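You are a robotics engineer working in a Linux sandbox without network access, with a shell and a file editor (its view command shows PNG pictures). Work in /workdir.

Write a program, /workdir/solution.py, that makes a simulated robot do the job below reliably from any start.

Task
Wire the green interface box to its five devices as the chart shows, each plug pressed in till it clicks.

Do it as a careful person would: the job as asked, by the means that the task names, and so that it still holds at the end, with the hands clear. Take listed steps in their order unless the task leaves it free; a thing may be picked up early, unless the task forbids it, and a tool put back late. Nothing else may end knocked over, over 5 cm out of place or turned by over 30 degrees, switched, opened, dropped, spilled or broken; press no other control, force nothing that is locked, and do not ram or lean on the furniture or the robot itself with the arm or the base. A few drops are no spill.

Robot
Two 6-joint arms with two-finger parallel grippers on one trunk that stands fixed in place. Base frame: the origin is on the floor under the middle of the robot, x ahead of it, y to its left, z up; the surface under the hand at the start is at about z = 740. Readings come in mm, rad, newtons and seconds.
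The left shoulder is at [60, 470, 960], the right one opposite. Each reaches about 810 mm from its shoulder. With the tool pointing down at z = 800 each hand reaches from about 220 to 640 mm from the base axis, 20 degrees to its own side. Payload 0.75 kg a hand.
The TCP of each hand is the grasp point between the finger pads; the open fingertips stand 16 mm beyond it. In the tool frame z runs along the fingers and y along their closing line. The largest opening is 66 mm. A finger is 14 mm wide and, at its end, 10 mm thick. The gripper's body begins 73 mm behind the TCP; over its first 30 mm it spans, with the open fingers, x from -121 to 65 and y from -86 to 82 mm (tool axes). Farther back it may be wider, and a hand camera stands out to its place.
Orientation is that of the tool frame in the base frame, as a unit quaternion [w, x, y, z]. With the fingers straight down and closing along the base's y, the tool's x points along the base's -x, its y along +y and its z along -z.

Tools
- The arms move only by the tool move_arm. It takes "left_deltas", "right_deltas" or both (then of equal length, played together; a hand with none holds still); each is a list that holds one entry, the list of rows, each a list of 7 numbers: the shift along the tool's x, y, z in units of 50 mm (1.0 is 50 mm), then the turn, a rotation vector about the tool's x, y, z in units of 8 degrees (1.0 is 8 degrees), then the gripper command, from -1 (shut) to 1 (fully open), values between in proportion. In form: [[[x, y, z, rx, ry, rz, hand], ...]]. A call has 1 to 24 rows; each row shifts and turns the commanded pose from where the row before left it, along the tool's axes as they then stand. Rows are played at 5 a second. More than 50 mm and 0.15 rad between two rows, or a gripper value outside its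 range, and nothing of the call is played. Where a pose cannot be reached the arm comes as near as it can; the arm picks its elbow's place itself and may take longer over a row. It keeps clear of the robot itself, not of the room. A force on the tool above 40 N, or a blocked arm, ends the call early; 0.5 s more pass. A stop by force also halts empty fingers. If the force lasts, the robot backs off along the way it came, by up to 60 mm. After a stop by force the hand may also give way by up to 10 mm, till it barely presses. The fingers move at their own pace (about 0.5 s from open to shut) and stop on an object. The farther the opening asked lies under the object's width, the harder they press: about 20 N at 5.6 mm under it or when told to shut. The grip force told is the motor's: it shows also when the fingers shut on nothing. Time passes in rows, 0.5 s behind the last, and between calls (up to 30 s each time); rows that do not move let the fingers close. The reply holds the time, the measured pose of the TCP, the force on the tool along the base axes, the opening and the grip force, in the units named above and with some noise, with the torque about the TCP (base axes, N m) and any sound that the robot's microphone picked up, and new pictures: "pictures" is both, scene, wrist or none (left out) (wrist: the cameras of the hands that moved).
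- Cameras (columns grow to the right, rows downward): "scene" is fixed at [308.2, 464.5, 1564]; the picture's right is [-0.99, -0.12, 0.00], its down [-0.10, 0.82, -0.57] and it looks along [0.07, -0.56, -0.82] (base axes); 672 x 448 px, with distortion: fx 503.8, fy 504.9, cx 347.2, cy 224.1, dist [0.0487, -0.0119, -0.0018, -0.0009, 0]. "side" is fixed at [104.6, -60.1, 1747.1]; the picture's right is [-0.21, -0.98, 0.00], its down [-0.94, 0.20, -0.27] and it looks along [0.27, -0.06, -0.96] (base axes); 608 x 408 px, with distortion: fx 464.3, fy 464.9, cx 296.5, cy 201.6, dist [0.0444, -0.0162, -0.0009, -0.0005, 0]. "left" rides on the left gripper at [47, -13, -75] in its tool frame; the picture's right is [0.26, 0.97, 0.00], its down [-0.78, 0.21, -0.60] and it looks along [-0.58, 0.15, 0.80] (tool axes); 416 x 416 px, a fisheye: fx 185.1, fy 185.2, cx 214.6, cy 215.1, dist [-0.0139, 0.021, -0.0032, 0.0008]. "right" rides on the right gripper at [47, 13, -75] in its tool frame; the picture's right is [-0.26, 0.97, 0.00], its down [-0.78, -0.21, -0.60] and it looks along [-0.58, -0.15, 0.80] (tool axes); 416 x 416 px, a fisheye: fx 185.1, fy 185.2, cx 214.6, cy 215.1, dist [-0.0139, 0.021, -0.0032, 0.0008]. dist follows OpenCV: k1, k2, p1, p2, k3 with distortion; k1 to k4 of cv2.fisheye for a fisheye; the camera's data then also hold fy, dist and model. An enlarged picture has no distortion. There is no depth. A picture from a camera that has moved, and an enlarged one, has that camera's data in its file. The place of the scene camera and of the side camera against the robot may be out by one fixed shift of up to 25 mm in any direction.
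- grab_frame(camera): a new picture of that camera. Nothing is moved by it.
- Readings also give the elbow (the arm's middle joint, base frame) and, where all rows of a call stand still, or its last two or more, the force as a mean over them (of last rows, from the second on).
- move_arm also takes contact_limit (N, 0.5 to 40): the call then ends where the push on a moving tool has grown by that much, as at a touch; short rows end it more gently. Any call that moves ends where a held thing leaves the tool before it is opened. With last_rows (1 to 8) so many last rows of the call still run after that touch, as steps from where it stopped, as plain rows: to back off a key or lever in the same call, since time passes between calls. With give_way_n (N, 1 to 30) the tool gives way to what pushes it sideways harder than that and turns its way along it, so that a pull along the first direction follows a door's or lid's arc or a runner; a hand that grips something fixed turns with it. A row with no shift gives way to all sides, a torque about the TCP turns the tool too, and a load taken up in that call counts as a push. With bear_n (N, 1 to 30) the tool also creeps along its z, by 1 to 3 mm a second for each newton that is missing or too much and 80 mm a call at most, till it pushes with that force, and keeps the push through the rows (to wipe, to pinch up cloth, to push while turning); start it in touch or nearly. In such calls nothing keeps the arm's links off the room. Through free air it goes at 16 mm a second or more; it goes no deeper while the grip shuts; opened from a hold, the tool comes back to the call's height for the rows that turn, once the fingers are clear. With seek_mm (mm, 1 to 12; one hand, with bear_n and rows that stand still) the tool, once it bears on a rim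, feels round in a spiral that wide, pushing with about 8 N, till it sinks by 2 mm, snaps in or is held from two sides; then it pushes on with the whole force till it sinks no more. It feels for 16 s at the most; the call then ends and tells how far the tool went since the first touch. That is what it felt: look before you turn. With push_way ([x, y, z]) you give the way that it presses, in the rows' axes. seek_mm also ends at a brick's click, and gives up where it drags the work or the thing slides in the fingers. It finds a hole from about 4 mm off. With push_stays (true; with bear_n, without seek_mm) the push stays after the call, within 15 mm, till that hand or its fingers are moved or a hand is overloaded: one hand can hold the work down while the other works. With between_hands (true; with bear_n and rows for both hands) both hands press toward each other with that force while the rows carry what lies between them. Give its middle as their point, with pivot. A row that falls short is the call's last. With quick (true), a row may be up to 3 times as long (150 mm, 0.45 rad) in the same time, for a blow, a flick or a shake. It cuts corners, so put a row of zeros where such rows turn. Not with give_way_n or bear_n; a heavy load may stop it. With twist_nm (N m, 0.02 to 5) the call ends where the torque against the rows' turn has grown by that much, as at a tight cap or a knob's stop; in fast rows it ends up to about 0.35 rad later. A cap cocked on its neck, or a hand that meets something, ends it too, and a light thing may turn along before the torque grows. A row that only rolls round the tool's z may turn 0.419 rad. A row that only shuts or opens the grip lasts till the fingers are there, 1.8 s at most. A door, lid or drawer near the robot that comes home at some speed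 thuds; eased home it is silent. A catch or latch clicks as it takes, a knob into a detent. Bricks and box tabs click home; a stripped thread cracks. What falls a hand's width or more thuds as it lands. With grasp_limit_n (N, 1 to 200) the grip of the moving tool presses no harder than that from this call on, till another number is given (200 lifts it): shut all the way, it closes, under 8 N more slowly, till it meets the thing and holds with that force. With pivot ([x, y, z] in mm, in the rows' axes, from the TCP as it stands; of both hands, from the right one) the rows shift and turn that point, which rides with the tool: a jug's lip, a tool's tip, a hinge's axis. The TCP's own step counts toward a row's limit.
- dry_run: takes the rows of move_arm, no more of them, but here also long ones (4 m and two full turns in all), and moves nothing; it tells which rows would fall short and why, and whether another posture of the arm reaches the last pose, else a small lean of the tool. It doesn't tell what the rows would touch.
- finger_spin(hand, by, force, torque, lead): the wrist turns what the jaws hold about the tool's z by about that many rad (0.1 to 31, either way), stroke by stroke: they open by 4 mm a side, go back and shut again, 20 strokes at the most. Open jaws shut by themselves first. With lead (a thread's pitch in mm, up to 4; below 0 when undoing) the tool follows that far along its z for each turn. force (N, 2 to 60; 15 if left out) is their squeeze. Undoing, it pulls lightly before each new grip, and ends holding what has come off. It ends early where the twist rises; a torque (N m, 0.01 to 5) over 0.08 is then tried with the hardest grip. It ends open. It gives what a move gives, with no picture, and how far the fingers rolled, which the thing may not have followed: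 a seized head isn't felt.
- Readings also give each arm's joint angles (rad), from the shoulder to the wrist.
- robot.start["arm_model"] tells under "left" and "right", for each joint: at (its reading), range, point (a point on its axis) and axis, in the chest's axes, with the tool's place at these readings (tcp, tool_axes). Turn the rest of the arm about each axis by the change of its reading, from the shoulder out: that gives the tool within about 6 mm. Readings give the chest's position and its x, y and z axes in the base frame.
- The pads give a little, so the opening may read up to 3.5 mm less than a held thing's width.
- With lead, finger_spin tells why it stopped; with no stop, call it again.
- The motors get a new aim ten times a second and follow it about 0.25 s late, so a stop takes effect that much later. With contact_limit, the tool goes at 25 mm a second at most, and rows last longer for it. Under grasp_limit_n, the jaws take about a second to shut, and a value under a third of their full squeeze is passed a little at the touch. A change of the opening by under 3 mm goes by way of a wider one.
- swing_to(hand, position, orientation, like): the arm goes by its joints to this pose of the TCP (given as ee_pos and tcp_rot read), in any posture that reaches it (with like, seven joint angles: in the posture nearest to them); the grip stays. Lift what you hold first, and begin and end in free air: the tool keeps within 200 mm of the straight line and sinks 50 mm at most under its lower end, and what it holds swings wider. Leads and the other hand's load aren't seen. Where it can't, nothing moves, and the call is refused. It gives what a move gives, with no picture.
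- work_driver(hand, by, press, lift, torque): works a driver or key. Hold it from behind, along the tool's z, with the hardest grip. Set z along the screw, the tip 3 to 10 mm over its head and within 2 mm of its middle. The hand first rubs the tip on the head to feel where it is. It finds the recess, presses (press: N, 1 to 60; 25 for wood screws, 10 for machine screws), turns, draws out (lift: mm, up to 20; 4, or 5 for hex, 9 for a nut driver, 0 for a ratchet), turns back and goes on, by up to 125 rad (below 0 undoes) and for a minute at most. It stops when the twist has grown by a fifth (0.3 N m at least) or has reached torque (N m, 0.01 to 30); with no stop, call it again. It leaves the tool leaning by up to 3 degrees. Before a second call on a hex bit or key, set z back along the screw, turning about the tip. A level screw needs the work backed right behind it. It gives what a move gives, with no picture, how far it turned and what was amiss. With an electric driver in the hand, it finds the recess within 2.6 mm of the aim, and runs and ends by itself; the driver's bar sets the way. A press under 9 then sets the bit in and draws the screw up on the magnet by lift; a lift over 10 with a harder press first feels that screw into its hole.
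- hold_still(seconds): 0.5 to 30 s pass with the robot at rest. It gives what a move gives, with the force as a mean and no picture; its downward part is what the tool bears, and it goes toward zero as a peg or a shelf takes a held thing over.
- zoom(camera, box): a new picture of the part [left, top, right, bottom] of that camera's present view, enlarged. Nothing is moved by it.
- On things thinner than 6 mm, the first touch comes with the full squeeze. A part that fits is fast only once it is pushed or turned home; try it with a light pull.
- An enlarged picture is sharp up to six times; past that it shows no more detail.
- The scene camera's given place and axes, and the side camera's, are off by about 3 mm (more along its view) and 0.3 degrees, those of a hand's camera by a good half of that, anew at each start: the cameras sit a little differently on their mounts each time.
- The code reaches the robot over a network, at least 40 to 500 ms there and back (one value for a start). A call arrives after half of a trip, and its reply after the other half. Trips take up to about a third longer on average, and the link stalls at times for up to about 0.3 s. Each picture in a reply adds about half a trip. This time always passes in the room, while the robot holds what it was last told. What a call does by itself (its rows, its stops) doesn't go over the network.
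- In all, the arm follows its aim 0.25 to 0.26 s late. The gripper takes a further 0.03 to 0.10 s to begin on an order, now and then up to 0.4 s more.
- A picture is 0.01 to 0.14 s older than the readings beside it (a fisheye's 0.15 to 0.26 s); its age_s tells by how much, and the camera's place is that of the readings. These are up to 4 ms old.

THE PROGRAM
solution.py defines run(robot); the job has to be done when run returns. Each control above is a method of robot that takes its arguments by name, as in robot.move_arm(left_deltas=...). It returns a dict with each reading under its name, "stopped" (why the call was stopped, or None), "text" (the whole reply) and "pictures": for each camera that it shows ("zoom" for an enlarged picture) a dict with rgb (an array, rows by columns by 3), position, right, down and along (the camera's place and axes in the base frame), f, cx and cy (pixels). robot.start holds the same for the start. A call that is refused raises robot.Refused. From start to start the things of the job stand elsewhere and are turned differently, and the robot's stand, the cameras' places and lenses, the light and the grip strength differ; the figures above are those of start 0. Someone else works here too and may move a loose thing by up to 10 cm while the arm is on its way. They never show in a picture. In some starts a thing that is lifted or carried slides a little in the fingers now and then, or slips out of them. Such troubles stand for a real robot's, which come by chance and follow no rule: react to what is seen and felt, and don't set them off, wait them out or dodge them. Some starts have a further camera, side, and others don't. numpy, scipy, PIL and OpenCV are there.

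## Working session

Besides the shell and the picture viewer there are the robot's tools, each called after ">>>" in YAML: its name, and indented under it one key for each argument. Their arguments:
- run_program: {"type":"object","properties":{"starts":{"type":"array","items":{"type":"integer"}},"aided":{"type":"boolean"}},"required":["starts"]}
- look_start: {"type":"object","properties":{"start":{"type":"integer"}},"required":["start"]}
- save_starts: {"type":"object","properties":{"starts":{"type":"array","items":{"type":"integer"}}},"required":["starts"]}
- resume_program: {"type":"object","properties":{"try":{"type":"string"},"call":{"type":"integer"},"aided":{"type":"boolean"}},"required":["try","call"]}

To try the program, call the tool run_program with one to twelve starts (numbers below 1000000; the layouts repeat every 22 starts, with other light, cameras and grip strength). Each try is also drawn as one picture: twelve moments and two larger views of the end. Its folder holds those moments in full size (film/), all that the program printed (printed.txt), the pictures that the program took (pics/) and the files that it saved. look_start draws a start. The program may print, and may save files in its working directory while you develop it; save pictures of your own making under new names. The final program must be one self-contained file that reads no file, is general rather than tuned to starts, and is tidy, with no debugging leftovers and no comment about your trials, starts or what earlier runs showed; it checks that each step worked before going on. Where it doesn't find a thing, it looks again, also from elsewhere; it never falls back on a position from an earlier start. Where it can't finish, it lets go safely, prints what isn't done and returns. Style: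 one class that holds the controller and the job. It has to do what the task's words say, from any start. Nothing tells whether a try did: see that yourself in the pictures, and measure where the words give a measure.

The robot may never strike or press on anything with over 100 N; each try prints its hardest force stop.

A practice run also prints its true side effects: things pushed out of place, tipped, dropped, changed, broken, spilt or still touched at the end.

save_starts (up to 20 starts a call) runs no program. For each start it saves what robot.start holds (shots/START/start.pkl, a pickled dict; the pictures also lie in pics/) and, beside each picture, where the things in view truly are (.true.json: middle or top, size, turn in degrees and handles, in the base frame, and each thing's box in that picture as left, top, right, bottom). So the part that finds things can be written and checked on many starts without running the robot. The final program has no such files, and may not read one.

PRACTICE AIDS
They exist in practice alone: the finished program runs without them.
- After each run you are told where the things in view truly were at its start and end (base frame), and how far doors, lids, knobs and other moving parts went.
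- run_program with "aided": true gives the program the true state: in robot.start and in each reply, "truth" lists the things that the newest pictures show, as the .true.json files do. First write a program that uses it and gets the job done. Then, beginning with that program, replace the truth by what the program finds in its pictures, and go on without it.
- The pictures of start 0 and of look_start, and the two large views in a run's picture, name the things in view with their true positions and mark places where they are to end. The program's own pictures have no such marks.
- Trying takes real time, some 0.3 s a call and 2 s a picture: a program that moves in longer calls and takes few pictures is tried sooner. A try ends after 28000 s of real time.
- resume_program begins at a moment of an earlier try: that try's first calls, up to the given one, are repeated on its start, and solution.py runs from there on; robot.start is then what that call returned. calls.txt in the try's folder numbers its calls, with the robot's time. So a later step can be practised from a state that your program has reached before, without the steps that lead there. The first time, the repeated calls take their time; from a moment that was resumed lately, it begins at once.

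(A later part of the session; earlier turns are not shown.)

```bash
cd /workdir; sed -n 1,520p src/c_job.py
```

```text
# ---------------------------------------------------------------- the controller and the job

class Wiring:
    """Drives the two arms and wires the box. A step that fails raises RuntimeError and is tried again."""

    def __init__(self, robot):
        self.robot = robot
        self.state = robot.start
        self.aim = {hand: self.read_pose(hand) for hand in SIDE}
        self.opening = dict.fromkeys(SIDE, 66.0)
        self.lens = {hand: robot.start['pictures'][hand] for hand in SIDE}
        self.mount = {hand: inv(self.read_pose(hand)) @ camera_pose(self.lens[hand]) for hand in SIDE}
        self.zero = {hand: np.zeros(6) for hand in SIDE}        # true joint angles less their readings
        self.way = {hand: np.ones(6) for hand in SIDE}          # each joint's last direction
        self.lag = {hand: np.zeros(6) for hand in SIDE}         # and how far it then trailed its command
        self.bias = {hand: [] for hand in SIDE}                 # how far off its hole an entered nose seemed
        self.hand = 'left'      # the hand at work
        self.parked = set()
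        self.holds = {}         # hand -> (tip, axis) of the plug in it, in tool axes
        self.sounds = set()
        self.sockets = {}       # name -> place
        self.leads = {}         # colour -> (port, device)
        self.loose = {}         # colour -> [(score, tip, direction)] as last seen
        self.courses = {}       # colour -> points along a lead that lies on the bench
        self.plugged = {}       # socket name -> colour
        self.setbacks = {}      # colour -> failed steps
        self.misses = []        # grasps that failed: (tip, hand, style)
        self.phantoms = []      # where a closer look showed no plug: (colour, tip)
        self.tried = []         # approaches that were used: (socket name, yaw)
        self.front = 0.0        # x up to which the bench is known to reach toward the robot

    @property
    def held(self):
        return self.holds[self.hand]

    # ------------------------------------------------------------ readings and pictures

    def call(self, control, **arguments):
        try:
            reply = getattr(self.robot, control)(**arguments)
        except self.robot.Refused as refusal:
            raise RuntimeError(f'{control} was refused: {refusal}') from refusal
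        if 'left_ee_pos' in reply:
            self.state = reply
        for line in reply['text'].splitlines():
            self.sounds.update(sound for sound in CLICKS if 'heard' in line and sound in line)
        return reply

    def read_pose(self, hand):
        w, x, y, z = self.state[f'{hand}_tcp_rot']
        return pose(Rotation.from_quat([x, y, z, w]).as_matrix(), self.state[f'{hand}_ee_pos'])

    def joints(self, hand, read=None):
        """The true joint angles that go with a pose as the robot reads it, by default the present one."""
        read = self.read_pose(hand) if read is None else read
        return posture_near(hand, read, np.delete(self.state[f'{hand}_joint angles'], 2)) + self.zero[hand]

    def command(self, hand):
        return self.joints(hand, self.aim[hand])

    def tool(self):
        return forward(self.hand, self.joints(self.hand))

    def gripping(self):
        return self.opening[self.hand] == 0 and 10 < self.state[f'{self.hand}_gripper_width'] < 17

    def take(self, control, **arguments):
        """A picture from the working hand, with the joint angles at which it was taken."""
        hand = self.hand
        picture, = self.call(control, camera=hand, **arguments)['pictures'].values()
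        q = self.joints(hand, camera_pose(picture) @ inv(self.mount[hand]))
        return dict(taken_from(picture, forward(hand, q) @ self.mount[hand]), hand=hand, joints=q)

    def zoom(self, point, radius):
        """An enlarged picture of what lies round a point."""
        view = taken_from(self.lens[self.hand], self.tool() @ self.mount[self.hand])
        half = int(np.clip(view['f'] * radius / norm(point - view['position']), 34, 100))
        size = np.array(view['rgb'].shape[1::-1])
        column, row = np.clip(project(view, point), half, size - 1 - half).astype(int).tolist()
        return self.take('zoom', box=[column - half, row - half, column + half, row + half])

    # ------------------------------------------------------------ moving

    def reach(self, hand, tools):
        """The postures along a short way, their least leeway, and the wrist's least bend."""
        first = postures(hand, tools[0])[0]
        stages = np.array([posture_near(hand, tool, first) for tool in tools])
        read = stages - self.zero[hand]
        nearest = min(place(forward(hand, q), HAND_OUTLINE)[:, 0].min() for q in read)
        room = min((read - JOINT_LOW).min(), (JOINT_HIGH - read).min(), read[:, 2].min() - 0.4,
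                   1.6 - abs(stages - first).max(), (nearest - STAND_FRONT) / 100)
        return stages, room, read[:, 4].min()

    def move(self, hands, control, **arguments):
        self.parked -= set(hands)
        stopped = self.call(control, **arguments)['stopped']
        if stopped:
            self.aim.update({hand: self.read_pose(hand) for hand in hands})
            raise RuntimeError(f'the arm was {stopped}')

    def rows(self, hand, commands):
        """The rows that lead an arm's command through the given postures."""
        rows = []
        for q in commands:
            goal = forward(hand, q - self.zero[hand])
            step = inv(self.aim[hand]) @ goal
            turn = rotation_vector(step[:3, :3])
            count = int(max(norm(step[:3, 3]) / 45, norm(turn) / 0.14)) + 1
            for i in range(count):
                shift = rotation(turn * i / count).T @ step[:3, 3] / count
                rows.append(np.r_[shift / 50, turn / count / (8 * DEG), self.opening[hand] / 33 - 1].tolist())
            self.aim[hand] = goal
        return rows

    def play(self, paths):
        """Play paths of postures, one for each hand that moves and all of one length, and come to rest."""
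        rows = {f'{hand}_deltas': self.rows(hand, [*path, path[-1], path[-1]]) for hand, path in paths.items()}
        for first in range(0, max(map(len, rows.values())), 24):
            self.move(paths, 'move_arm', **{name: [part[first:first + 24]] for name, part in rows.items()})

    def fingers(self, opening):
        self.opening[self.hand] = opening
        self.play({self.hand: [self.command(self.hand)]})

    def note_lag(self, hand, before, want):
        """Note how far the joints that went the way they should trail their command."""
        q = self.joints(hand)
        moved = (q - before) * want * LEVER > 0.6
        self.way[hand] = np.where(moved, want, self.way[hand])
        self.lag[hand] = np.where(moved, self.command(hand) - q, self.lag[hand])

    def use(self, hand):
        """Make this the working hand. The other one is parked unless it holds a plug."""
        other, = set(SIDE) - {hand}
        if other not in self.holds:
            self.park(other)
        self.hand = hand

    def park(self, hand):
        if hand not in self.parked:
            self.swing(hand, self.view_posture(hand, [270, 440 * SIDE[hand], 1070], 30))
            self.parked.add(hand)

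    def snag(self, hand, corners):
        """The risk, from 0 to 2, that a way through some postures catches on the arch of a finished lead."""
        turns, arches = np.linspace(0, np.pi, 30)[:, None], [np.zeros((1, 3))]
        for colour, names in self.leads.items():
            if not self.free_ends(colour):
                a, b = (self.sockets[name] + (TAIL_END - NOSE_END) * UP for name in names)
                arches.append(a + (b - a) * (1 - np.cos(turns)) / 2 + ARCH_HEIGHT * np.sin(turns) * UP)
        gaps = np.array([cdist(place(forward(hand, q), HAND_OUTLINE), np.vstack(arches)).min()
                         for a, b in zip(corners, corners[1:]) for q in np.linspace(a, b, 15)])
        return ramp(gaps, 55, 0).max() + ramp(gaps, 55, 0).mean()

    def swing(self, hand, end):
        """Go through free air to a posture, by a detour if the direct way runs close to a finished lead."""
        start = self.joints(hand)
        ways = [(self.snag(hand, [start, end]), [end])]
        for share, shift in product((1, 0.6, 0), ([-50, 0, 30], [-100, 0, 60], [0, 0, 100], [-70, 0, 130])):
            via = start + share * (end - start)
            (_, via), room, bend = self.reach(hand, (forward(hand, via), shifted(forward(hand, via), shift)))
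            if ways[0][0] > 0.15 and room > 0.03 and bend > 0.12:
                ways.append((0.1 + norm(shift) / 1500 + self.snag(hand, [start, via, end]), [via, end]))
        for q in min(ways, key=cost_of)[1]:
            before, read = self.joints(hand), q - self.zero[hand]
            goal = forward(hand, read)
            x, y, z, w = Rotation.from_matrix(goal[:3, :3]).as_quat().tolist()
            self.move([hand], 'swing_to', hand=hand, position=goal[:3, 3].tolist(), orientation=[w, x, y, z],
                      like=np.insert(read, 2, 0).tolist())
            self.aim[hand] = goal
            self.call('hold_still', seconds=0.5)
            self.note_lag(hand, before, np.sign(q - before) * (abs(q - before) > 0.04))

    def backed_off(self, hand, q):
        """The posture a little way behind another one, along the fingers."""
        tool = forward(hand, q)
        for back in (80, 40):
            stages, room, bend = self.reach(hand, (tool, shifted(tool, -back * tool[:3, 2])))
            if room > 0.03 and bend > 0.12:
                return stages[-1]
        return q

    def route(self, hand, end):
        """The corners of a plug's way to a posture: well in front of the sockets, tilting in its lead's plane."""
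        start = self.command(hand)
        first, last = self.backed_off(hand, start), self.backed_off(hand, end)
        halfway = (first + last) / 2
        lying, upright = sorted((forward(hand, q) for q in (first, last)), key=lambda tool: tool[2, 2])
        turn = (yaw_of(upright) - yaw_of(lying) + np.pi) % (2 * np.pi) - np.pi
        shares = (0.2, 0.45, 0.7) if upright[2, 2] - lying[2, 2] > 0.2 else ()
        turns = [facing(yaw_of(lying) + share * turn, 32 * DEG) for share in shares] + [forward(hand, halfway)[:3, :3]]
        x, y, z = (lying + upright)[:3, 3] / 2
        ways = [(9, halfway)]
        for (rank, axes), back in product(enumerate(turns), (160, 200, 240)):
            (via,), room, bend = self.reach(hand, [pose(axes, [min(x, self.row_x() - back), y, max(z, BENCH + 150)])])
            if room > 0.1 and bend > 0.3 and abs(via - halfway).max() < 1.7:
                ways.append((0.4 * rank + back / 400 + self.snag(hand, [first, via, last]), via))
        return np.array([start, first, min(ways, key=cost_of)[1], last, end])

    def carry(self, ends):
        """Take the held plugs to their postures, in step if there are two."""
        routes = {hand: self.route(hand, end) for hand, end in ends.items()}
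        lengths = np.max([abs(np.diff(route, axis=0)) @ np.maximum(LEVER / 30, 1 / 0.135) for route in routes.values()], 0)
        self.play({hand: np.vstack([np.linspace(a, b, int(length) + 2)[1:] for a, b, length in zip(route, route[1:], lengths)])
                   for hand, route in routes.items()})
        for hand, (*_, last, end) in routes.items():
            if abs(self.joints(hand) - end).max() > 0.15:
                self.aim.update({hand: self.read_pose(hand) for hand in ends})
                raise RuntimeError(f'the {hand} arm has fallen short')
            self.note_lag(hand, last, np.sign(end - last) * (abs(end - last) > 0.04))

    def steer(self, goal, pace=15.0, touching=False):
        """Bring the tool to a pose, leading each joint by what its friction swallows."""
        hand, q, here = self.hand, self.joints(self.hand), self.tool()
        step, lag = posture_near(hand, goal, q) - q, self.command(hand) - q
        reverses = np.sign(step) != self.way[hand]
        want = np.sign(step) * (abs(step) * LEVER > np.where(reverses, 0.6, 0.15))
        needed = self.lag[hand] + reverses * want * DEAD_BAND
        lead = lag + 0.85 * want * np.maximum(want * (needed - lag), 0)
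        turn, shift = rotation_vector(here[:3, :3].T @ goal[:3, :3]), goal[:3, 3] - here[:3, 3]
        count = int(max(norm(shift) / pace, norm(turn) / 0.08)) + 1
        path = [q]
        for share in np.arange(1, count + 1) / count:
            stage = pose(here[:3, :3] @ rotation(turn * share), here[:3, 3] + share * shift)
            path.append(posture_near(hand, stage, path[-1]))
        self.play({hand: path[1:] + lead})
        if not touching:
            self.note_lag(hand, q, want)

    def shift(self, shift, pace, touching=False):
        self.steer(shifted(self.tool(), shift), pace, touching)

    def sink(self, goal, way, start):
        """From `start` short of a pose, go along `way` till something is touched. Gives how far short that is."""
        def short():
            return (goal - self.tool())[:3, 3] @ way

        def push():
            return (forward(self.hand, self.command(self.hand)) - self.tool())[:3, 3] @ way

        self.steer(shifted(goal, -start * way), pace=4, touching=True)
        free = push()
        for _ in range(12):
            before = short()
            self.steer(shifted(goal, (2.5 - before) * way), pace=3, touching=True)
            if short() < -3 or (push() > free + 2.5 and before - short() < 1.2):
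                break
        self.relax()
        return short()

    def relax(self):
        """Take back whatever the arm presses with."""
        hand = self.hand
        self.play({hand: [self.joints(hand) + self.lag[hand] - 0.5 * self.way[hand] * DEAD_BAND]})

    def view_posture(self, hand, eye, ahead):
        """The posture with the camera at `eye` and the bench `ahead` of it clear of the fingers."""
        axes = facing(0, np.arctan2(eye[2] - BENCH - 30, ahead) + 3 * DEG) @ about_z(15 * DEG * SIDE[hand])
        return postures(hand, pose(axes, eye - axes @ self.mount[hand][:3, 3]))[0]

    # ------------------------------------------------------------ looking about

    def stand_over(self, x, y, ahead):
        self.use('left' if y > 0 else 'right')
        self.swing(self.hand, self.view_posture(self.hand, [x, y, 1035], ahead))

    def look(self, x, y, ahead):
        self.stand_over(x, y, ahead)
        return self.take('grab_frame')

    @staticmethod
    def sockets_in(picture):
        return find_sockets(picture, np.array([530, picture['position'][1], BENCH + 55]), (120, 330))

    @staticmethod
    def plugs_in(picture, colours):
        return find_plugs(picture, colours, np.array([370, picture['position'][1], BENCH + BODY_RADIUS]), (210, 300))

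    def calibrate(self, pictures):
        """Find the joints' zero errors that make all pictures agree on where things lie."""
        marks = []
        for picture in pictures:
            marks.append({name: point for name, (_, point) in self.sockets_in(picture).items()})
            for colour, plugs in self.plugs_in(picture, list(TINT)).items():
                marks[-1].update({(colour, direction[1] > 0): tip - GRIP_AT * direction
                                  for score, tip, direction in plugs[::-1] if score > 0.55})

        def cameras(x):
            zero = dict(zip(SIDE, x.reshape(2, 6) * ZERO_ERROR))
            return [forward(p['hand'], p['joints'] + zero[p['hand']]) @ self.mount[p['hand']] for p in pictures]

        def misfit(x):
            spots = {}
            for picture, camera, seen in zip(pictures, cameras(x), marks):
                change = camera @ inv(camera_pose(picture))
                for name, point in seen.items():
                    spots.setdefault(name, []).append(onto_level(camera[:3, 3], place(change, point), point[2])[:2])
            gaps = [(a - b) * np.sqrt(2 * np.log1p((a - b) @ (a - b) / 150) / len(group)) / (norm(a - b) + 1e-6)
                    * (1.2 if name in PORTS else 2.4) for name, group in spots.items() for a, b in combinations(group, 2)]
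            return np.concatenate([x, *gaps])

        x = least_squares(misfit, np.zeros(12)).x
        self.zero = dict(zip(SIDE, x.reshape(2, 6) * ZERO_ERROR))
        return [taken_from(picture, camera) for picture, camera in zip(pictures, cameras(x))]

    def survey(self, nudge):
        """Look over the bench with both hands, from places `nudge` off the usual, and note sockets and plugs."""
        self.zero, self.sockets, self.loose = {hand: np.zeros(6) for hand in SIDE}, {}, {}
        views = ((350, 60, 190), (370, 270, 170), (310, 290, 40), (300, 110, 60))
        pictures = self.calibrate([self.look(x + nudge, (y + nudge) * side, ahead)
                                   for side in (1, -1) for x, y, ahead in views])
        for picture in pictures:
            self.note_plugs(picture, list(TINT))
        self.front = min([plug[1][0] for plugs in self.loose.values() for plug in plugs] + [330])
        merits, more = {}, [(400, 380), (330, 170), (330, -170), (400, -400), (410, -80)]
        while pictures or (more and len(self.sockets) < len(SOCKET_HEIGHT)):
            picture = pictures.pop() if pictures else self.look(*more.pop(), 150)
            found = self.sockets_in(picture)
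            for name, (score, point) in found.items():
                middle = found['port 3'][1] if name in PORTS else point
                merit = (0.5 if name in PORTS else min(score, 0.5)) - norm(middle - picture['position']) / 1000
                if merit > merits.get(name, -9):
                    merits[name], self.sockets[name] = merit, point
        if missing := [name for name in SOCKET_HEIGHT if name not in self.sockets]:
            raise RuntimeError(f'no socket is found for {", ".join(missing)}')

    def study_chart(self):
        middle = self.sockets['port 3']
        for (back, ahead), aside in product(((200, 750), (130, 500), (260, 1200)), (-40, 110, -190)):
            picture = self.look(middle[0] - back, middle[1] + aside, ahead)
            rows = read_chart(picture, middle + [190, 0, 80])
            if rows:
                self.leads = {colour: (port, device) for port, (colour, device) in zip(PORTS, rows)}
                self.setbacks = dict.fromkeys(self.leads, 0)
                return
        raise RuntimeError('the chart cannot be read')

    def free_ends(self, colour):
        return [name for name in self.leads[colour] if name not in self.plugged]

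    def row_x(self):
        return np.median([point[0] for point in self.sockets.values()])

    def note_plugs(self, picture, colours, least=0.45):
        """Update the loose plugs from a picture of the bench."""
        eye = picture['position']
        for colour, plugs in self.plugs_in(picture, colours).items():
            seated = [self.sockets[name] + 25 * UP for name in self.plugged if self.plugged[name] == colour]
            fresh = [(score - norm(tip - eye) / 2000, tip, direction) for score, tip, direction in plugs if score > least
                     and all(angle_between(tip - 30 * direction - eye, point - eye) > 5 * DEG for point in seated)]
            doubted = [tip for other, tip in self.phantoms if other == colour]
            fresh = [(score - any(norm(tip - other) < 25 for other in doubted), tip, way) for score, tip, way in fresh]
            merged = []
            for plug in sorted(fresh + self.loose.get(colour, []), key=lambda plug: -plug[0]):
                if all(norm(plug[1] - other[1]) > 80 for other in merged):
                    merged.append(plug)
            self.loose[colour] = merged[:2 - len(seated)]

    def search(self, colours):
        """Look over the bench for the loose plugs, from more places if need be, and trace the leads between them."""
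        self.loose = {colour: [] for colour in colours}
        pictures, middle = [], self.sockets['port 3'][1] + 30
        for (least, back, ahead), aside in product(((0.45, 235, 40), (0.3, 160, 70)), (260, -260, 90, -90, 420, -420)):
            missing = [colour for colour, plugs in self.loose.items()
                       if sum(score > 0 for score, _, _ in plugs) < len(self.free_ends(colour))]
            if len(pictures) >= 2 and not missing:
                break
            pictures.append(self.look(self.row_x() - back, np.clip(middle + aside, -450, 450), ahead))
            self.note_plugs(pictures[-1], colours if least > 0.4 else missing, least)
        self.courses = {}
        for colour, plugs in self.loose.items():
            if len(plugs) == 2:
                ends = [tip - 28 * direction for _, tip, direction in plugs]
                self.courses[colour] = trace_lead(pictures, colour, *ends, 160)[0]

    def outline_of(self, colour):
        """Points along a lead and its plugs, as far as they are known to lie on the bench."""
        plugs = [tip - np.outer(np.arange(0, TAIL_END, 2), direction) for _, tip, direction in self.loose[colour]]
        return np.vstack([self.courses.get(colour, np.zeros((0, 3))), *plugs])

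    def hidden_length(self, colour):
        """How much of a lead lies under others, from a close look at each place where it meets one."""
        course = self.courses[colour]
        others = np.vstack([self.outline_of(other) for other in self.loose if other != colour] + [np.zeros((1, 3))])
        gaps, hidden = gaps_to(course, others), 0
        while gaps.min() < 7:
            middle = gaps.argmin()
            first, last = max(middle - 35, 0), min(middle + 35, len(course) - 1)
            self.stand_over(max(course[middle, 0] - 50, 290), course[middle, 1], 50)
            _, shown = trace_lead([self.zoom(course[middle], 75)], colour, course[first], course[last], 30)
            hidden += 1.5 * ramp(shown[5:-5], 0.6, 0.2).sum()
            gaps[max(middle - 28, 0):middle + 28] = 99
        return hidden

    def crowding(self, colour, point):
        """How much other leads are in the way of fingers that take a plug at a point."""
        others = [self.outline_of(other) for other in self.loose if other != colour and self.loose[other]]
        return sum(ramp(gaps_to(point[None], outline)[0], 35, 20) for outline in others)

    # ------------------------------------------------------------ planning

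    def clearance(self, tool):
        """The least gap between the gripper's body and the bench or the things on it."""
        posts = []
        for name, point in self.sockets.items():
            posts.append((point[0] - 11, point[1], 44, point[2]) if name in PORTS else (*point[:2], 28, point[2]))
            if name == 'warning lamp':
                posts.append((point[0] + 40, point[1], 22, point[2] + 50))
            if name in self.plugged:
                posts.append((*point[:2], 8, point[2] + 90))
        posts, points = np.array(posts), place(tool, HAND_OUTLINE)
        beside = norm(points[:, None, :2] - posts[:, :2], axis=2) - posts[:, 2]
        return min(np.maximum(beside, points[:, None, 2] - posts[:, 3]).min(), points[:, 2].min() - BENCH)

    @staticmethod
    def grasp_pose(tip, direction, tilt, lean=0.0, skew=0.0):
        """The fingers astride a lying plug, slanted toward its tip, their ends level with its underside.

        lean tips the hand to one side; skew turns it against the plug, which swings round and slides
        forward a little as the fingers shut.
        """
        yaw = np.arctan2(direction[1], direction[0]) + skew
        axes = rotation(lean * heading(yaw)) @ facing(yaw + np.pi, np.pi / 2 + tilt)
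        return pose(axes, tip - (GRIP_AT - 9 * skew ** 2) * direction - PAD_REACH * axes[:, 2])

    def grasps(self, hand, tip, direction, tilts):
        """Ways to take a plug that have not failed there, best first: (cost, style, posture above it)."""
        out, missed = [], [style for where, who, style in self.misses if who == hand and norm(where - tip) < 25]
        for angles in product(tilts, (0, 8, -8), (0, 17, -17, 34, -34, 50, -50)):
            tilt, lean, skew = style = tuple(np.array(angles) * DEG)
            tool = self.grasp_pose(tip, direction, *style)
            stages, room, bend = self.reach(hand, (tool, shifted(tool, 40 * UP), shifted(tool, -110 * tool[:3, 2])))
            gap, failures = self.clearance(tool), sum(abs(tilt - other[0]) < 7 * DEG for other in missed)
            if room > 0.03 and bend > 0.12 and gap > 4 and failures < 3:
                cost = (4 * abs(lean) + 3 * abs(tilt - 27 * DEG) + 2 * abs(skew) + 2 * skew ** 2 + 2 * ramp(gap, 20, 0)
                        + ramp(room, 0.2, 0) + ramp(bend, 0.4, 0.1) + 2 * missed.count(style))
                out.append((cost, style, stages[-1]))
        return sorted(out, key=cost_of)

    @staticmethod
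    def over_socket(point, normal, yaw, held, height):
        """The tool's pose with the held plug's tip `height` over a socket and its axis in line."""
        tip, axis = held
        axes = facing(yaw, tilt_of(held))
        axes = align(axes @ axis, -normal) @ axes
        return pose(axes, point + height * normal - axes @ tip)

    def approaches(self, hand, name, held, margin):
        """Ways to come at a socket that leave room for the other hand, best first: (cost, yaw, posture before it).

        margin: 1 while the hold is only expected, 0 once it is measured.
        """
        out, point = [], self.sockets[name]
        for yaw in np.arange(-40, 25, 8 if margin else 4) * DEG * SIDE[hand]:
            tool = self.over_socket(point, UP, yaw, held, -NOSE_END)
            stages, room, bend = self.reach(hand, (tool, shifted(tool, 45 * UP), shifted(tool, -70 * tool[:3, 2]),
                                                   shifted(tool, 62 * UP - 28 * heading(yaw))))
            gap = self.clearance(tool)
            if room > 0.04 + 0.06 * margin and bend > 0.15 + 0.05 * margin and gap > 4 * margin - 4:
                cost = (2 * yaw ** 2 + 2.4 * ramp(gap, 20, -4) + 1.2 * ramp(room, 0.4, 0.04) + 2 * ramp(bend, 0.55, 0.2)
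                        + 2 * sum(name == tried and abs(yaw - other) < 10 * DEG for tried, other in self.tried))
                out.append((cost, yaw, stages[-1]))
        return sorted(out, key=cost_of)

    @staticmethod
    def carry_cost(hand, start, end):
        """A long turn twists the lead."""
        path = [forward(hand, q)[:3, :3] for q in np.linspace(start, end, 5)]
        return 0.8 * sum(norm(rotation_vector(a.T @ b)) for a, b in zip(path, path[1:])) + 0.1 * abs(end - start).sum()

    def plan(self, hands, tip, direction, name):
        """The best way to take a plug straight to a socket: (cost, hand, grasp). No way costs 15."""
        options = [(15, None, None)]
        for hand in hands:
            approaches = self.approaches(hand, name, usual_hold(27 * DEG), margin=1)[:4]
            for grasp in self.grasps(hand, tip, direction, TILTS_TO_PLUG)[:3] if approaches else ():
                options += [(grasp[0] + approach[0] + self.carry_cost(hand, grasp[-1], approach[-1]), hand, grasp)
                            for approach in approaches]
        return min(options, key=cost_of)

    def plan_move(self, hands, plug, spots):
        """The best way to take a plug only to lay it at one of some spots: (cost, hand, grasp)."""
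        options = [(99, None, None)]
        for hand, tilt in product(hands, TILTS_TO_MOVE):
            for grasp in self.grasps(hand, *plug[1:], [tilt])[:1]:
                onward = self.resting_place(hand, grasp[-1], usual_hold(tilt * DEG), spots)[0]
                options.append((grasp[0] + onward, hand, grasp))
        return min(options, key=cost_of)

    def plan_both(self, colour, helped=False):
        """A plug for each hand, the harder one first, if that can be done: [(hand, plug, grasp, socket name)].

        helped: a hand that cannot reach its socket is to keep its end from straying while the other one plugs in.
        """
        plugs = sorted(self.loose[colour], key=lambda plug: -plug[1][1])
        names = sorted(self.free_ends(colour), key=lambda name: -self.sockets[name][1])
        tasks, extents = [], []
        for hand, plug, name, other in zip(SIDE, plugs, names, names[::-1]):
            grasp = self.plan([hand], *plug[1:], name)[2]
            if helped and not grasp and len(plugs) == 2:
                grasp, name = self.plan_move([hand], plug, self.resting_spots(colour, hand, other))[2], None
            if grasp:
                tasks.append((hand, plug, grasp, name))
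                extents.append(place(self.grasp_pose(*plug[1:], *grasp[1]), HAND_OUTLINE)[:, 1])
        if len(tasks) < 2 or not any(name for *_, name in tasks) or extents[0].min() - extents[1].max() < 50:
            return []
        return sorted(tasks, key=lambda task: -task[2][0])

    def plan_stretch(self, colour):
        """A move of one end that lays a lead out so that each hand can take its plug."""
        options = [(25, None)]
        for plug, other in permutations(self.loose[colour], 2):
            cost, hand, grasp = self.plan_move(SIDE, plug, self.stretching_spots(colour, other))
            options.append((cost, (hand, plug, grasp, None)))
        return [task for _, task in [min(options, key=cost_of)] if task]

    def choose_end(self, colour):
        """Which of a lead's plugs goes into which socket next, so that the other one is drawn along, not pushed."""
        options, ends, plugs = [], self.free_ends(colour), self.loose[colour]
        for plug, name in product(plugs, ends):
```

```bash
cd /workdir; sed -n 520,930p src/c_job.py
```

```text
        for plug, name in product(plugs, ends):
            total = self.plan(SIDE, *plug[1:], name)[0] + norm(plug[1] - self.sockets[name]) / 150
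            for other, last in zip([p for p in plugs if p is not plug], [n for n in ends if n != name]):
                away = flat(other[1] - self.sockets[name])
                drawn, pushed = max(norm(away) - 440, 0), max(440 - norm(away), 0)
                tip, direction = other[1] + (pushed - drawn) * unit(away), unit(unit(away) + 0.3 * other[2])
                total += (0.5 * self.plan(SIDE, tip, direction, last)[0] + norm(other[1] - self.sockets[last]) / 150
                          + drawn / 100 + pushed / 20)
            options.append((total, plug, name))
        return min(options, key=cost_of)[1:]

    def plan_one(self, colour):
        """One plug for one hand. With no socket named, it is only to be laid at a better place."""
        plug, name = self.choose_end(colour)
        _, hand, grasp = self.plan(SIDE, *plug[1:], name)
        if not hand:
            (_, hand, grasp), name = self.plan_move(SIDE, plug, self.resting_spots(colour, None)), None
        if not hand:
            raise RuntimeError(f'no hand can take the {colour} plug')
        return [(hand, plug, grasp, name)]

    def spots_round(self, colour, anchor, near, far):
        """Places on the bench between two distances from a point: (cost, distance, tip, direction) of a plug there."""
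        for x, y in product(np.arange(max(self.front, 260), self.row_x() - 120, 30), range(-450, 451, 30)):
            spot = np.array([x, y, BENCH + BODY_RADIUS])
            away = flat(spot - anchor)
            if near < norm(away) < far:
                yield 3 * self.crowding(colour, spot), norm(away), spot + GRIP_AT * unit(away), unit(away)

    def stretching_spots(self, colour, other):
        """Places for a plug, by how easy both ends are to take once the other is drawn along: (cost, tip, direction)."""
        def ease(hand, tip, direction):
            grasps = self.grasps(hand, tip, direction, TILTS_TO_PLUG)
            return (grasps[0][0] if grasps else 25) + 2 * (1 - direction[1] * SIDE[hand])

        spots, (_, other_tip, other_direction) = [], other
        for cost, distance, tip, direction in self.spots_round(colour, other_tip, LEAD_SPAN - 60, LEAD_SPAN + 130):
            drawn = max(distance - LEAD_SPAN, 0)
            ends = (tip, direction), (other_tip + drawn * direction, unit(other_direction - drawn / 40 * direction))
            cost += abs(distance - LEAD_SPAN) / 50
            spots.append((cost + sum(map(ease, SIDE, *zip(*sorted(ends, key=lambda end: -end[0][1])))), tip, direction))
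        return spots

    def resting_spots(self, colour, hand, bound=None):
        """Places for a hand's plug, by how well the work goes on from there: (cost, tip, direction).

        bound: the socket to which the other hand is about to take the other end.
        """
        free = [name for name in self.free_ends(colour) if name != bound]
        anchors = [self.sockets[name] for name in self.leads[colour] if name not in free]
        anchors += [self.read_pose(other)[:3, 3] for other in self.holds if other != hand]
        if not anchors and hand and self.loose[colour]:
            return self.stretching_spots(colour, self.loose[colour][0])
        anchor = anchors[0] if anchors else self.sockets[free[0]]
        return [(cost + abs(distance - ARCH_SPAN) / 25 + min(self.plan(SIDE, tip, direction, name)[0] for name in free),
                 tip, direction)
                for cost, distance, tip, direction in self.spots_round(colour, anchor, ARCH_SPAN - 70, ARCH_SPAN + 70)]

    def resting_place(self, hand, start, held, spots):
        """The best of some spots for a hand to lay its plug at: (cost, posture above it, pose)."""
        options = [(99, None, None)]
        for cost, tip, direction in spots:
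            axes = self.grasp_pose(tip, direction, np.clip(tilt_of(held), -0.55, 0.55))[:3, :3]
            tool = pose(axes, tip - axes @ held[0])
            stages, room, bend = self.reach(hand, (tool, shifted(tool, -70 * axes[:, 2]), shifted(tool, 40 * UP)))
            if room > 0.03 and bend > 0.12 and self.clearance(tool) > 4:
                cost += norm(tip - forward(hand, start)[:3, 3]) / 200 + ramp(room, 0.2, 0)
                options.append((cost + self.carry_cost(hand, start, stages[-1]), stages[-1], tool))
        return min(options, key=cost_of)

    # ------------------------------------------------------------ taking a plug and laying it down

    def measure_lying(self, colour, tip, direction, spread):
        tip, direction, quality = fit_plug(self.zoom(tip - 24 * direction, 40), colour, tip, direction, spread)
        if quality < 0.25:
            raise RuntimeError(f'the {colour} plug is not seen clearly')
        return tip, direction

    def pick(self, hand, colour, plug, grasp):
        (_, tip, direction), (_, style, above) = plug, grasp
        self.use(hand)
        self.misses.append((tip, hand, style))
        self.swing(hand, above)
        near = find_plugs(self.take('grab_frame'), [colour], tip - GRIP_AT * direction, (80, 80), 1.2)[colour]
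        near = [other for other in near if other[0] > 0.25 and norm(other[1] - tip) < 40 and other[2] @ direction > 0.9]
        if not near:
            self.phantoms.append((colour, tip))
            raise RuntimeError(f'the {colour} plug is no longer where it was seen')
        tip, direction = self.measure_lying(colour, *near[0][1:], (2.5, 10, 5, 4))
        self.misses.pop()
        grasps = self.grasps(hand, tip, direction, TILTS_TO_PLUG if style[0] > 20 * DEG else [style[0] / DEG])
        self.misses.append((tip, hand, grasps[0][1] if grasps else style))
        if not grasps:
            raise RuntimeError(f'the {hand} hand cannot take the {colour} plug')
        if grasps[0][1] != style:
            _, style, above = grasps[0]
            self.swing(hand, above)
        self.opening[hand] = 24 + 0.6 * abs(style[2]) / DEG
        for back in (55, 20):
            goal = self.grasp_pose(tip, direction, *style)
            self.steer(shifted(goal, -back * goal[:3, 2]))
            tip, direction = self.measure_lying(colour, tip, direction, (2, 4, 3, 2))
        goal = self.grasp_pose(tip, direction, *style)
        short = self.sink(goal, goal[:3, 2], 12)
        if short > 12.5:
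            raise RuntimeError(f'something bars the way to the {colour} plug')
        if style[2]:
            self.fingers(21)
            self.sink(goal, goal[:3, 2], short - 1)
        tool, turned = self.tool(), about_z(style[2]) @ direction
        self.fingers(0)
        if not 12 < self.state[f'{hand}_gripper_width'] < 16:
            raise RuntimeError(f'the fingers do not have the {colour} plug by its body')
        self.holds[hand] = (place(inv(tool), tip + GRIP_AT * (turned - direction)) * [1, 0, 1],
                            unit(tool[:3, :3].T @ turned * [1, 0, 1]))
        self.shift(40 * UP, pace=10)
        self.inspect(colour)
        self.misses.pop()

    def inspect(self, colour):
        middle = place(self.tool(), self.held[0] - 20 * self.held[1])
        self.measure_held(self.zoom(middle, 34), colour, (2.5, 3, 5, 2))

    def measure_held(self, picture, colour, spread, visible=None):
        """Measure the plug in the fingers, searching wider if it has slid."""
        if not self.gripping():
            raise RuntimeError(f'the {colour} plug is not in the fingers')
        tool, fits = forward(self.hand, picture['joints']), []
        for trial in (spread, (5, 4, 10, 2.5)):
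            fits.append(fit_plug(picture, colour, place(tool, self.held[0]), tool[:3, :3] @ self.held[1], trial, visible))
            if fits[-1][2] > 0.45:
                break
        tip, axis, quality = max(fits, key=lambda fit: fit[2])
        if quality < 0.25:
            raise RuntimeError(f'the {colour} plug is not seen in the fingers')
        self.holds[self.hand] = place(inv(tool), tip), tool[:3, :3].T @ axis

    def lay_down(self, colour):
        """Lay the held plug on the bench: straight down if it is level and just above it, else at a good place."""
        tool = self.tool()
        tip, direction = place(tool, self.held[0]), tool[:3, :3] @ self.held[1]
        if tip[2] < BENCH + 70 and direction[2] > -0.5:
            tool = shifted(tool, (BENCH + BODY_RADIUS - (tip - GRIP_AT * direction)[2]) * UP)
        else:
            spots = self.resting_spots(colour, self.hand)
            _, above, tool = self.resting_place(self.hand, self.joints(self.hand), self.held, spots)
            if above is None:
                raise RuntimeError(f'there is no place to lay the {colour} plug')
            self.carry({self.hand: above})
        self.steer(shifted(tool, 25 * UP))
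        self.sink(shifted(tool, -3 * UP), -UP, 15)
        self.loose[colour].append((0, place(tool, self.held[0]), tool[:3, :3] @ self.held[1]))
        self.let_go()

    def let_go(self):
        """Open the working hand, draw it back and park it, from farther off if it finds no way."""
        self.holds.pop(self.hand, None)
        self.fingers(max(self.opening[self.hand], 27))
        back = -self.tool()[:3, 2]
        if self.tool()[2, 3] < BENCH + 170:
            self.shift(30 * back, pace=8)
            self.shift(80 * back + 30 * UP, pace=20)
        try:
            self.park(self.hand)
        except RuntimeError:
            self.shift(70 * back + 50 * UP, pace=20)
            self.park(self.hand)

    # ------------------------------------------------------------ plugging it in

    def check_hold(self, hand):
        tip, axis = held = self.holds[hand]
        if not (14 * DEG < tilt_of(held) < 50 * DEG and 23 < (tip - PAD_REACH * UP) @ axis < 45):
            raise RuntimeError(f'the plug sits badly in the {hand} hand')

    def bring(self, colour, targets):
        """Carry each hand's plug to just in front of its socket, or over a resting place if it has none.

        Gives the headings of the hands that stand at sockets.
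        """
        yaws, ends = {}, {}
        for hand, name in targets.items():
            if name:
                self.check_hold(hand)
                ways = [(cost + self.carry_cost(hand, self.joints(hand), end), yaw, end)
                        for cost, yaw, end in self.approaches(hand, name, self.holds[hand], margin=0)]
                _, yaws[hand], ends[hand] = min(ways + [(99, 0, None)], key=cost_of)
                self.tried.append((name, yaws[hand]))
            else:
                spots = self.resting_spots(colour, hand, bound=next(filter(None, targets.values()), None))
                _, ends[hand], _ = self.resting_place(hand, self.joints(hand), self.holds[hand], spots)
            if ends[hand] is None:
                raise RuntimeError(f'the {hand} hand cannot take the {colour} plug on as it holds it')
        self.carry(ends)
        return yaws

    def locate(self, name):
        """The socket's place and axis as the working hand sees them."""
        row = {other: self.sockets[other] for other in (PORTS if name in PORTS else [name])}
        for shift in ((0, 0, 0), (-10, 15, 25), (0, -30, 15)):
            if any(shift):
                self.shift(np.array(shift), pace=10)
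            for spot in find_socket_again(self.take('grab_frame'), name, row, self.plugged):
                point, normal, quality = fit_ring(self.zoom(spot, 28), spot, UP, (3, 10, 1.5, 1.5))
                if quality > 0.36:
                    return point, normal
        raise RuntimeError(f'{name} is not seen clearly')

    def gauge(self, colour, point, normal, slack=1.0):
        """Measure plug and socket in one picture. Gives the socket's place and axis."""
        top, bottom = place(self.tool(), self.held[0] - 45 * self.held[1]), point - 10 * normal
        picture = self.zoom((top + bottom) / 2, 0.5 * norm(top - bottom) + 2)
        self.measure_held(picture, colour, (1.5, 1.5, 2.5, 1), lambda points: (points - point) @ normal > 0.5)
        tool = forward(self.hand, picture['joints'])
        tip, axis = place(tool, self.held[0]), tool[:3, :3] @ self.held[1]
        found, turned, quality = fit_ring(picture, point, normal, (slack, 1.5 * slack, 1.0, 1.0),
                                          lambda points: ~behind_plug(points, picture['position'], tip, axis))
        return (found, unit(turned + normal)) if quality > 0.25 else (point, normal)

    def tip_offset(self, point, normal, back=0.0):
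        """The held plug, `back` from its tip, against the socket: (offset from its axis, height)."""
        offset = place(self.tool(), self.held[0] - back * self.held[1]) - point
        bias = np.sum(self.bias[self.hand], 0) / (len(self.bias[self.hand]) + 0.3)
        return across(offset, normal) - bias, offset @ normal

    def clicked(self):
        return bool(self.sounds & CLICKS)

    def insert(self, hand, colour, name, yaw):
        """Plug in what a hand holds, and let go. A plug that has clicked is never pulled at."""
        self.use(hand)
        self.sounds -= CLICKS
        try:
            self.guide(colour, name, yaw)
        except RuntimeError:
            if not self.clicked():
                raise
        self.plugged[name] = colour
        del self.holds[hand]
        self.relax()
        self.let_go()

    def guide(self, colour, name, yaw):
        """Lead the plug into its socket by sight. If it lands on the rim, try a little to either side."""
        point, normal = self.locate(name)
        self.steer(self.over_socket(point, normal, yaw, self.held, 27))
        point, normal = self.gauge(colour, point, normal, 2.5)
        for ahead in (0, 1.2, -1.2, 0, 2.2, -2.2):
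            self.check_hold(self.hand)
            self.steer(self.over_socket(point, normal, yaw, self.held, 12), pace=8)
            point, normal = self.lower(colour, *self.gauge(colour, point, normal, 1.5), ahead * heading(yaw))
            self.press(colour, point, normal, ahead * heading(yaw))
            if self.clicked():
                return
            self.relax()
            self.shift((16 - self.tip_offset(point, normal)[1]) * normal, pace=6)
            point, normal = self.gauge(colour, point, normal, 1.5)
        raise RuntimeError(f'the {colour} plug does not go into {name}')

    def lower(self, colour, point, normal, trial):
        """Bring the nose down to the mouth of the hole, centring it step by step."""
        for step in range(6):
            offset, height = self.tip_offset(point, normal)
            miss = norm(offset - trial)
            if height < 1.8 or (height < 6 and miss < 0.7 + 0.15 * step):
                break
            self.shift(trial - offset - max(0.6 * (height - 3), 0.7) * normal, pace=3)
            point, normal = self.gauge(colour, point, normal)
        offset, height = self.tip_offset(point, normal)
        self.shift(trial - offset - (height + 2) * normal, pace=2, touching=True)
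        return point, normal

    def press(self, colour, point, normal, trial):
        """Press along the socket's axis, a few newtons at a time, till the plug clicks or is seen to miss."""
        hand = self.hand
        travel = jacobian(hand, self.joints(hand))
        compliance = travel @ (travel / STIFFNESS).T
        for step in range(14):
            offset, _ = self.tip_offset(point, normal, min(11 * step, GRIP_AT))
            force = -2.2 * normal - 0.7 * np.linalg.solve(compliance, offset - trial)
            self.play({hand: [self.command(hand) + travel.T @ force / STIFFNESS]})
            if step in (2, 4) or self.clicked():
                point, normal = self.gauge(colour, point, normal)
                offset, height = self.tip_offset(point, normal)
                if self.clicked():
                    seeming = across(place(self.tool(), self.held[0]) - point, normal)
                    self.bias[hand] += [0.8 * seeming] if norm(seeming) < 4.5 else []
                    return
                if height < -1.2:
                    trial = offset
                elif step == 4 or height > 0.2:
                    return

    # ------------------------------------------------------------ the job

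    def connect(self, colour):
        """Take a lead's free plugs, both at once where that can be done, and put them into their sockets."""
        if not self.loose[colour]:
            raise RuntimeError(f'no {colour} plug is in sight')
        patient = self.setbacks[colour] < 6
        tasks = self.plan_both(colour, helped=patient) or patient and self.plan_stretch(colour) or self.plan_one(colour)
        for hand, plug, grasp, _ in tasks:
            self.pick(hand, colour, plug, grasp)
            self.loose[colour] = [other for other in self.loose[colour] if other is not plug]
        targets = {hand: name for hand, _, _, name in tasks}
        self.setbacks[colour] += not any(targets.values())
        for hand, yaw in self.bring(colour, targets).items():
            try:
                self.insert(hand, colour, targets[hand], yaw)
            except RuntimeError:
                self.setbacks[colour] += 1
                self.withdraw()

    def withdraw(self):
        """Get the working hand away from a socket."""
        self.relax()
        if self.hand in self.holds and self.gripping():
            self.shift(max(BENCH + 140 - self.tool()[2, 3], 0) * UP, pace=10)
        else:
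            self.let_go()

    def free_hands(self, colour=None):
        """Lay down what the hands still hold of a lead, and park them."""
        for hand in sorted(set(SIDE) - self.parked, key=lambda hand: hand in self.holds):
            self.hand = hand
            for attempt in range(3):
                with suppress(RuntimeError):
                    self.relax()
                    if hand in self.holds and self.gripping() and attempt < 2:
                        self.lay_down(colour)
                    else:
                        self.let_go()
                    break

    def next_lead(self, colours):
        """A lead that is half plugged, else one that lies on top, near the sockets. One that gives trouble waits."""
        self.search(colours)
        ranks = {}
        for colour, plugs in self.loose.items():
            free = len(self.free_ends(colour))
            ranks[colour] = 0.3 * self.setbacks[colour] + 2 * (free - len(plugs)) + free
            for _, tip, direction in plugs:
                ranks[colour] += (0.4 * min(self.crowding(colour, tip - GRIP_AT * direction), 1) - tip[0] / 1000) / len(plugs)
            if colour in self.courses:
                ranks[colour] += 1.8 * ramp(self.hidden_length(colour), 0.5, 3) + 0.6 * (not self.plan_both(colour))
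        return min(ranks, key=ranks.get)

    def stands_in(self, name):
        """Whether a socket's plug is seen standing in it from where the working hand is."""
        point = self.sockets[name]
        tip, _, quality = fit_plug(self.zoom(point + 15 * UP, 45), self.plugged[name], point - 10 * UP, -UP,
                                   (6, 8, 1.5, 1.5), lambda points: points[:, 2] > point[2] + 0.5)
        return quality > 0.35

    def check_plugs(self):
        """Look at every plug that was put in, and forget those that are no longer there."""
        for names in (['gas valve', 'wire sensor', 'flow switch'], PORTS, ['crash sensor', 'warning lamp']):
            middle = np.mean([self.sockets[name] for name in names], 0)
            unseen = [name for name in names if name in self.plugged]
            for back, aside in ((190, 0), (150, 70), (150, -70)):
                if unseen:
                    self.stand_over(middle[0] - back, middle[1] + aside, back + 140)
                    unseen = [name for name in unseen if not self.stands_in(name)]
            for name in unseen:
                del self.plugged[name]

    def prepare(self):
        """Find the sockets and read the chart, starting afresh from other places if that fails."""
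        for nudge in (0, 25, -15):
            try:
                self.survey(nudge)
                self.study_chart()
                return
            except RuntimeError as trouble:
                print(f'Looking again: {trouble}')
        raise RuntimeError('the sockets or the chart cannot be made out')

    def unfinished(self):
        return [colour for colour in self.leads if self.free_ends(colour) and self.setbacks[colour] < 10]

    def wire(self):
        for _ in range(3):
            while colours := self.unfinished():
                colour = colours[0]
                try:
                    colour = self.next_lead(colours)
                    self.connect(colour)
                except RuntimeError:
                    self.setbacks[colour] += 1
                self.free_hands(colour)
            self.check_plugs()
            if not self.unfinished():
                return

    def work(self):
        """Do the job, leave the hands clear, and tell what is not done."""
        try:
            self.prepare()
            self.wire()
        except RuntimeError as trouble:
            print(f'Giving up: {trouble}')
        self.free_hands()
        if not self.leads:
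            print('Not done: no lead is plugged in')
        for colour in self.leads:
            for name in self.free_ends(colour):
                print(f'Not done: the {colour} lead is not plugged into {name}')


def run(robot):
    Wiring(robot).work()
```

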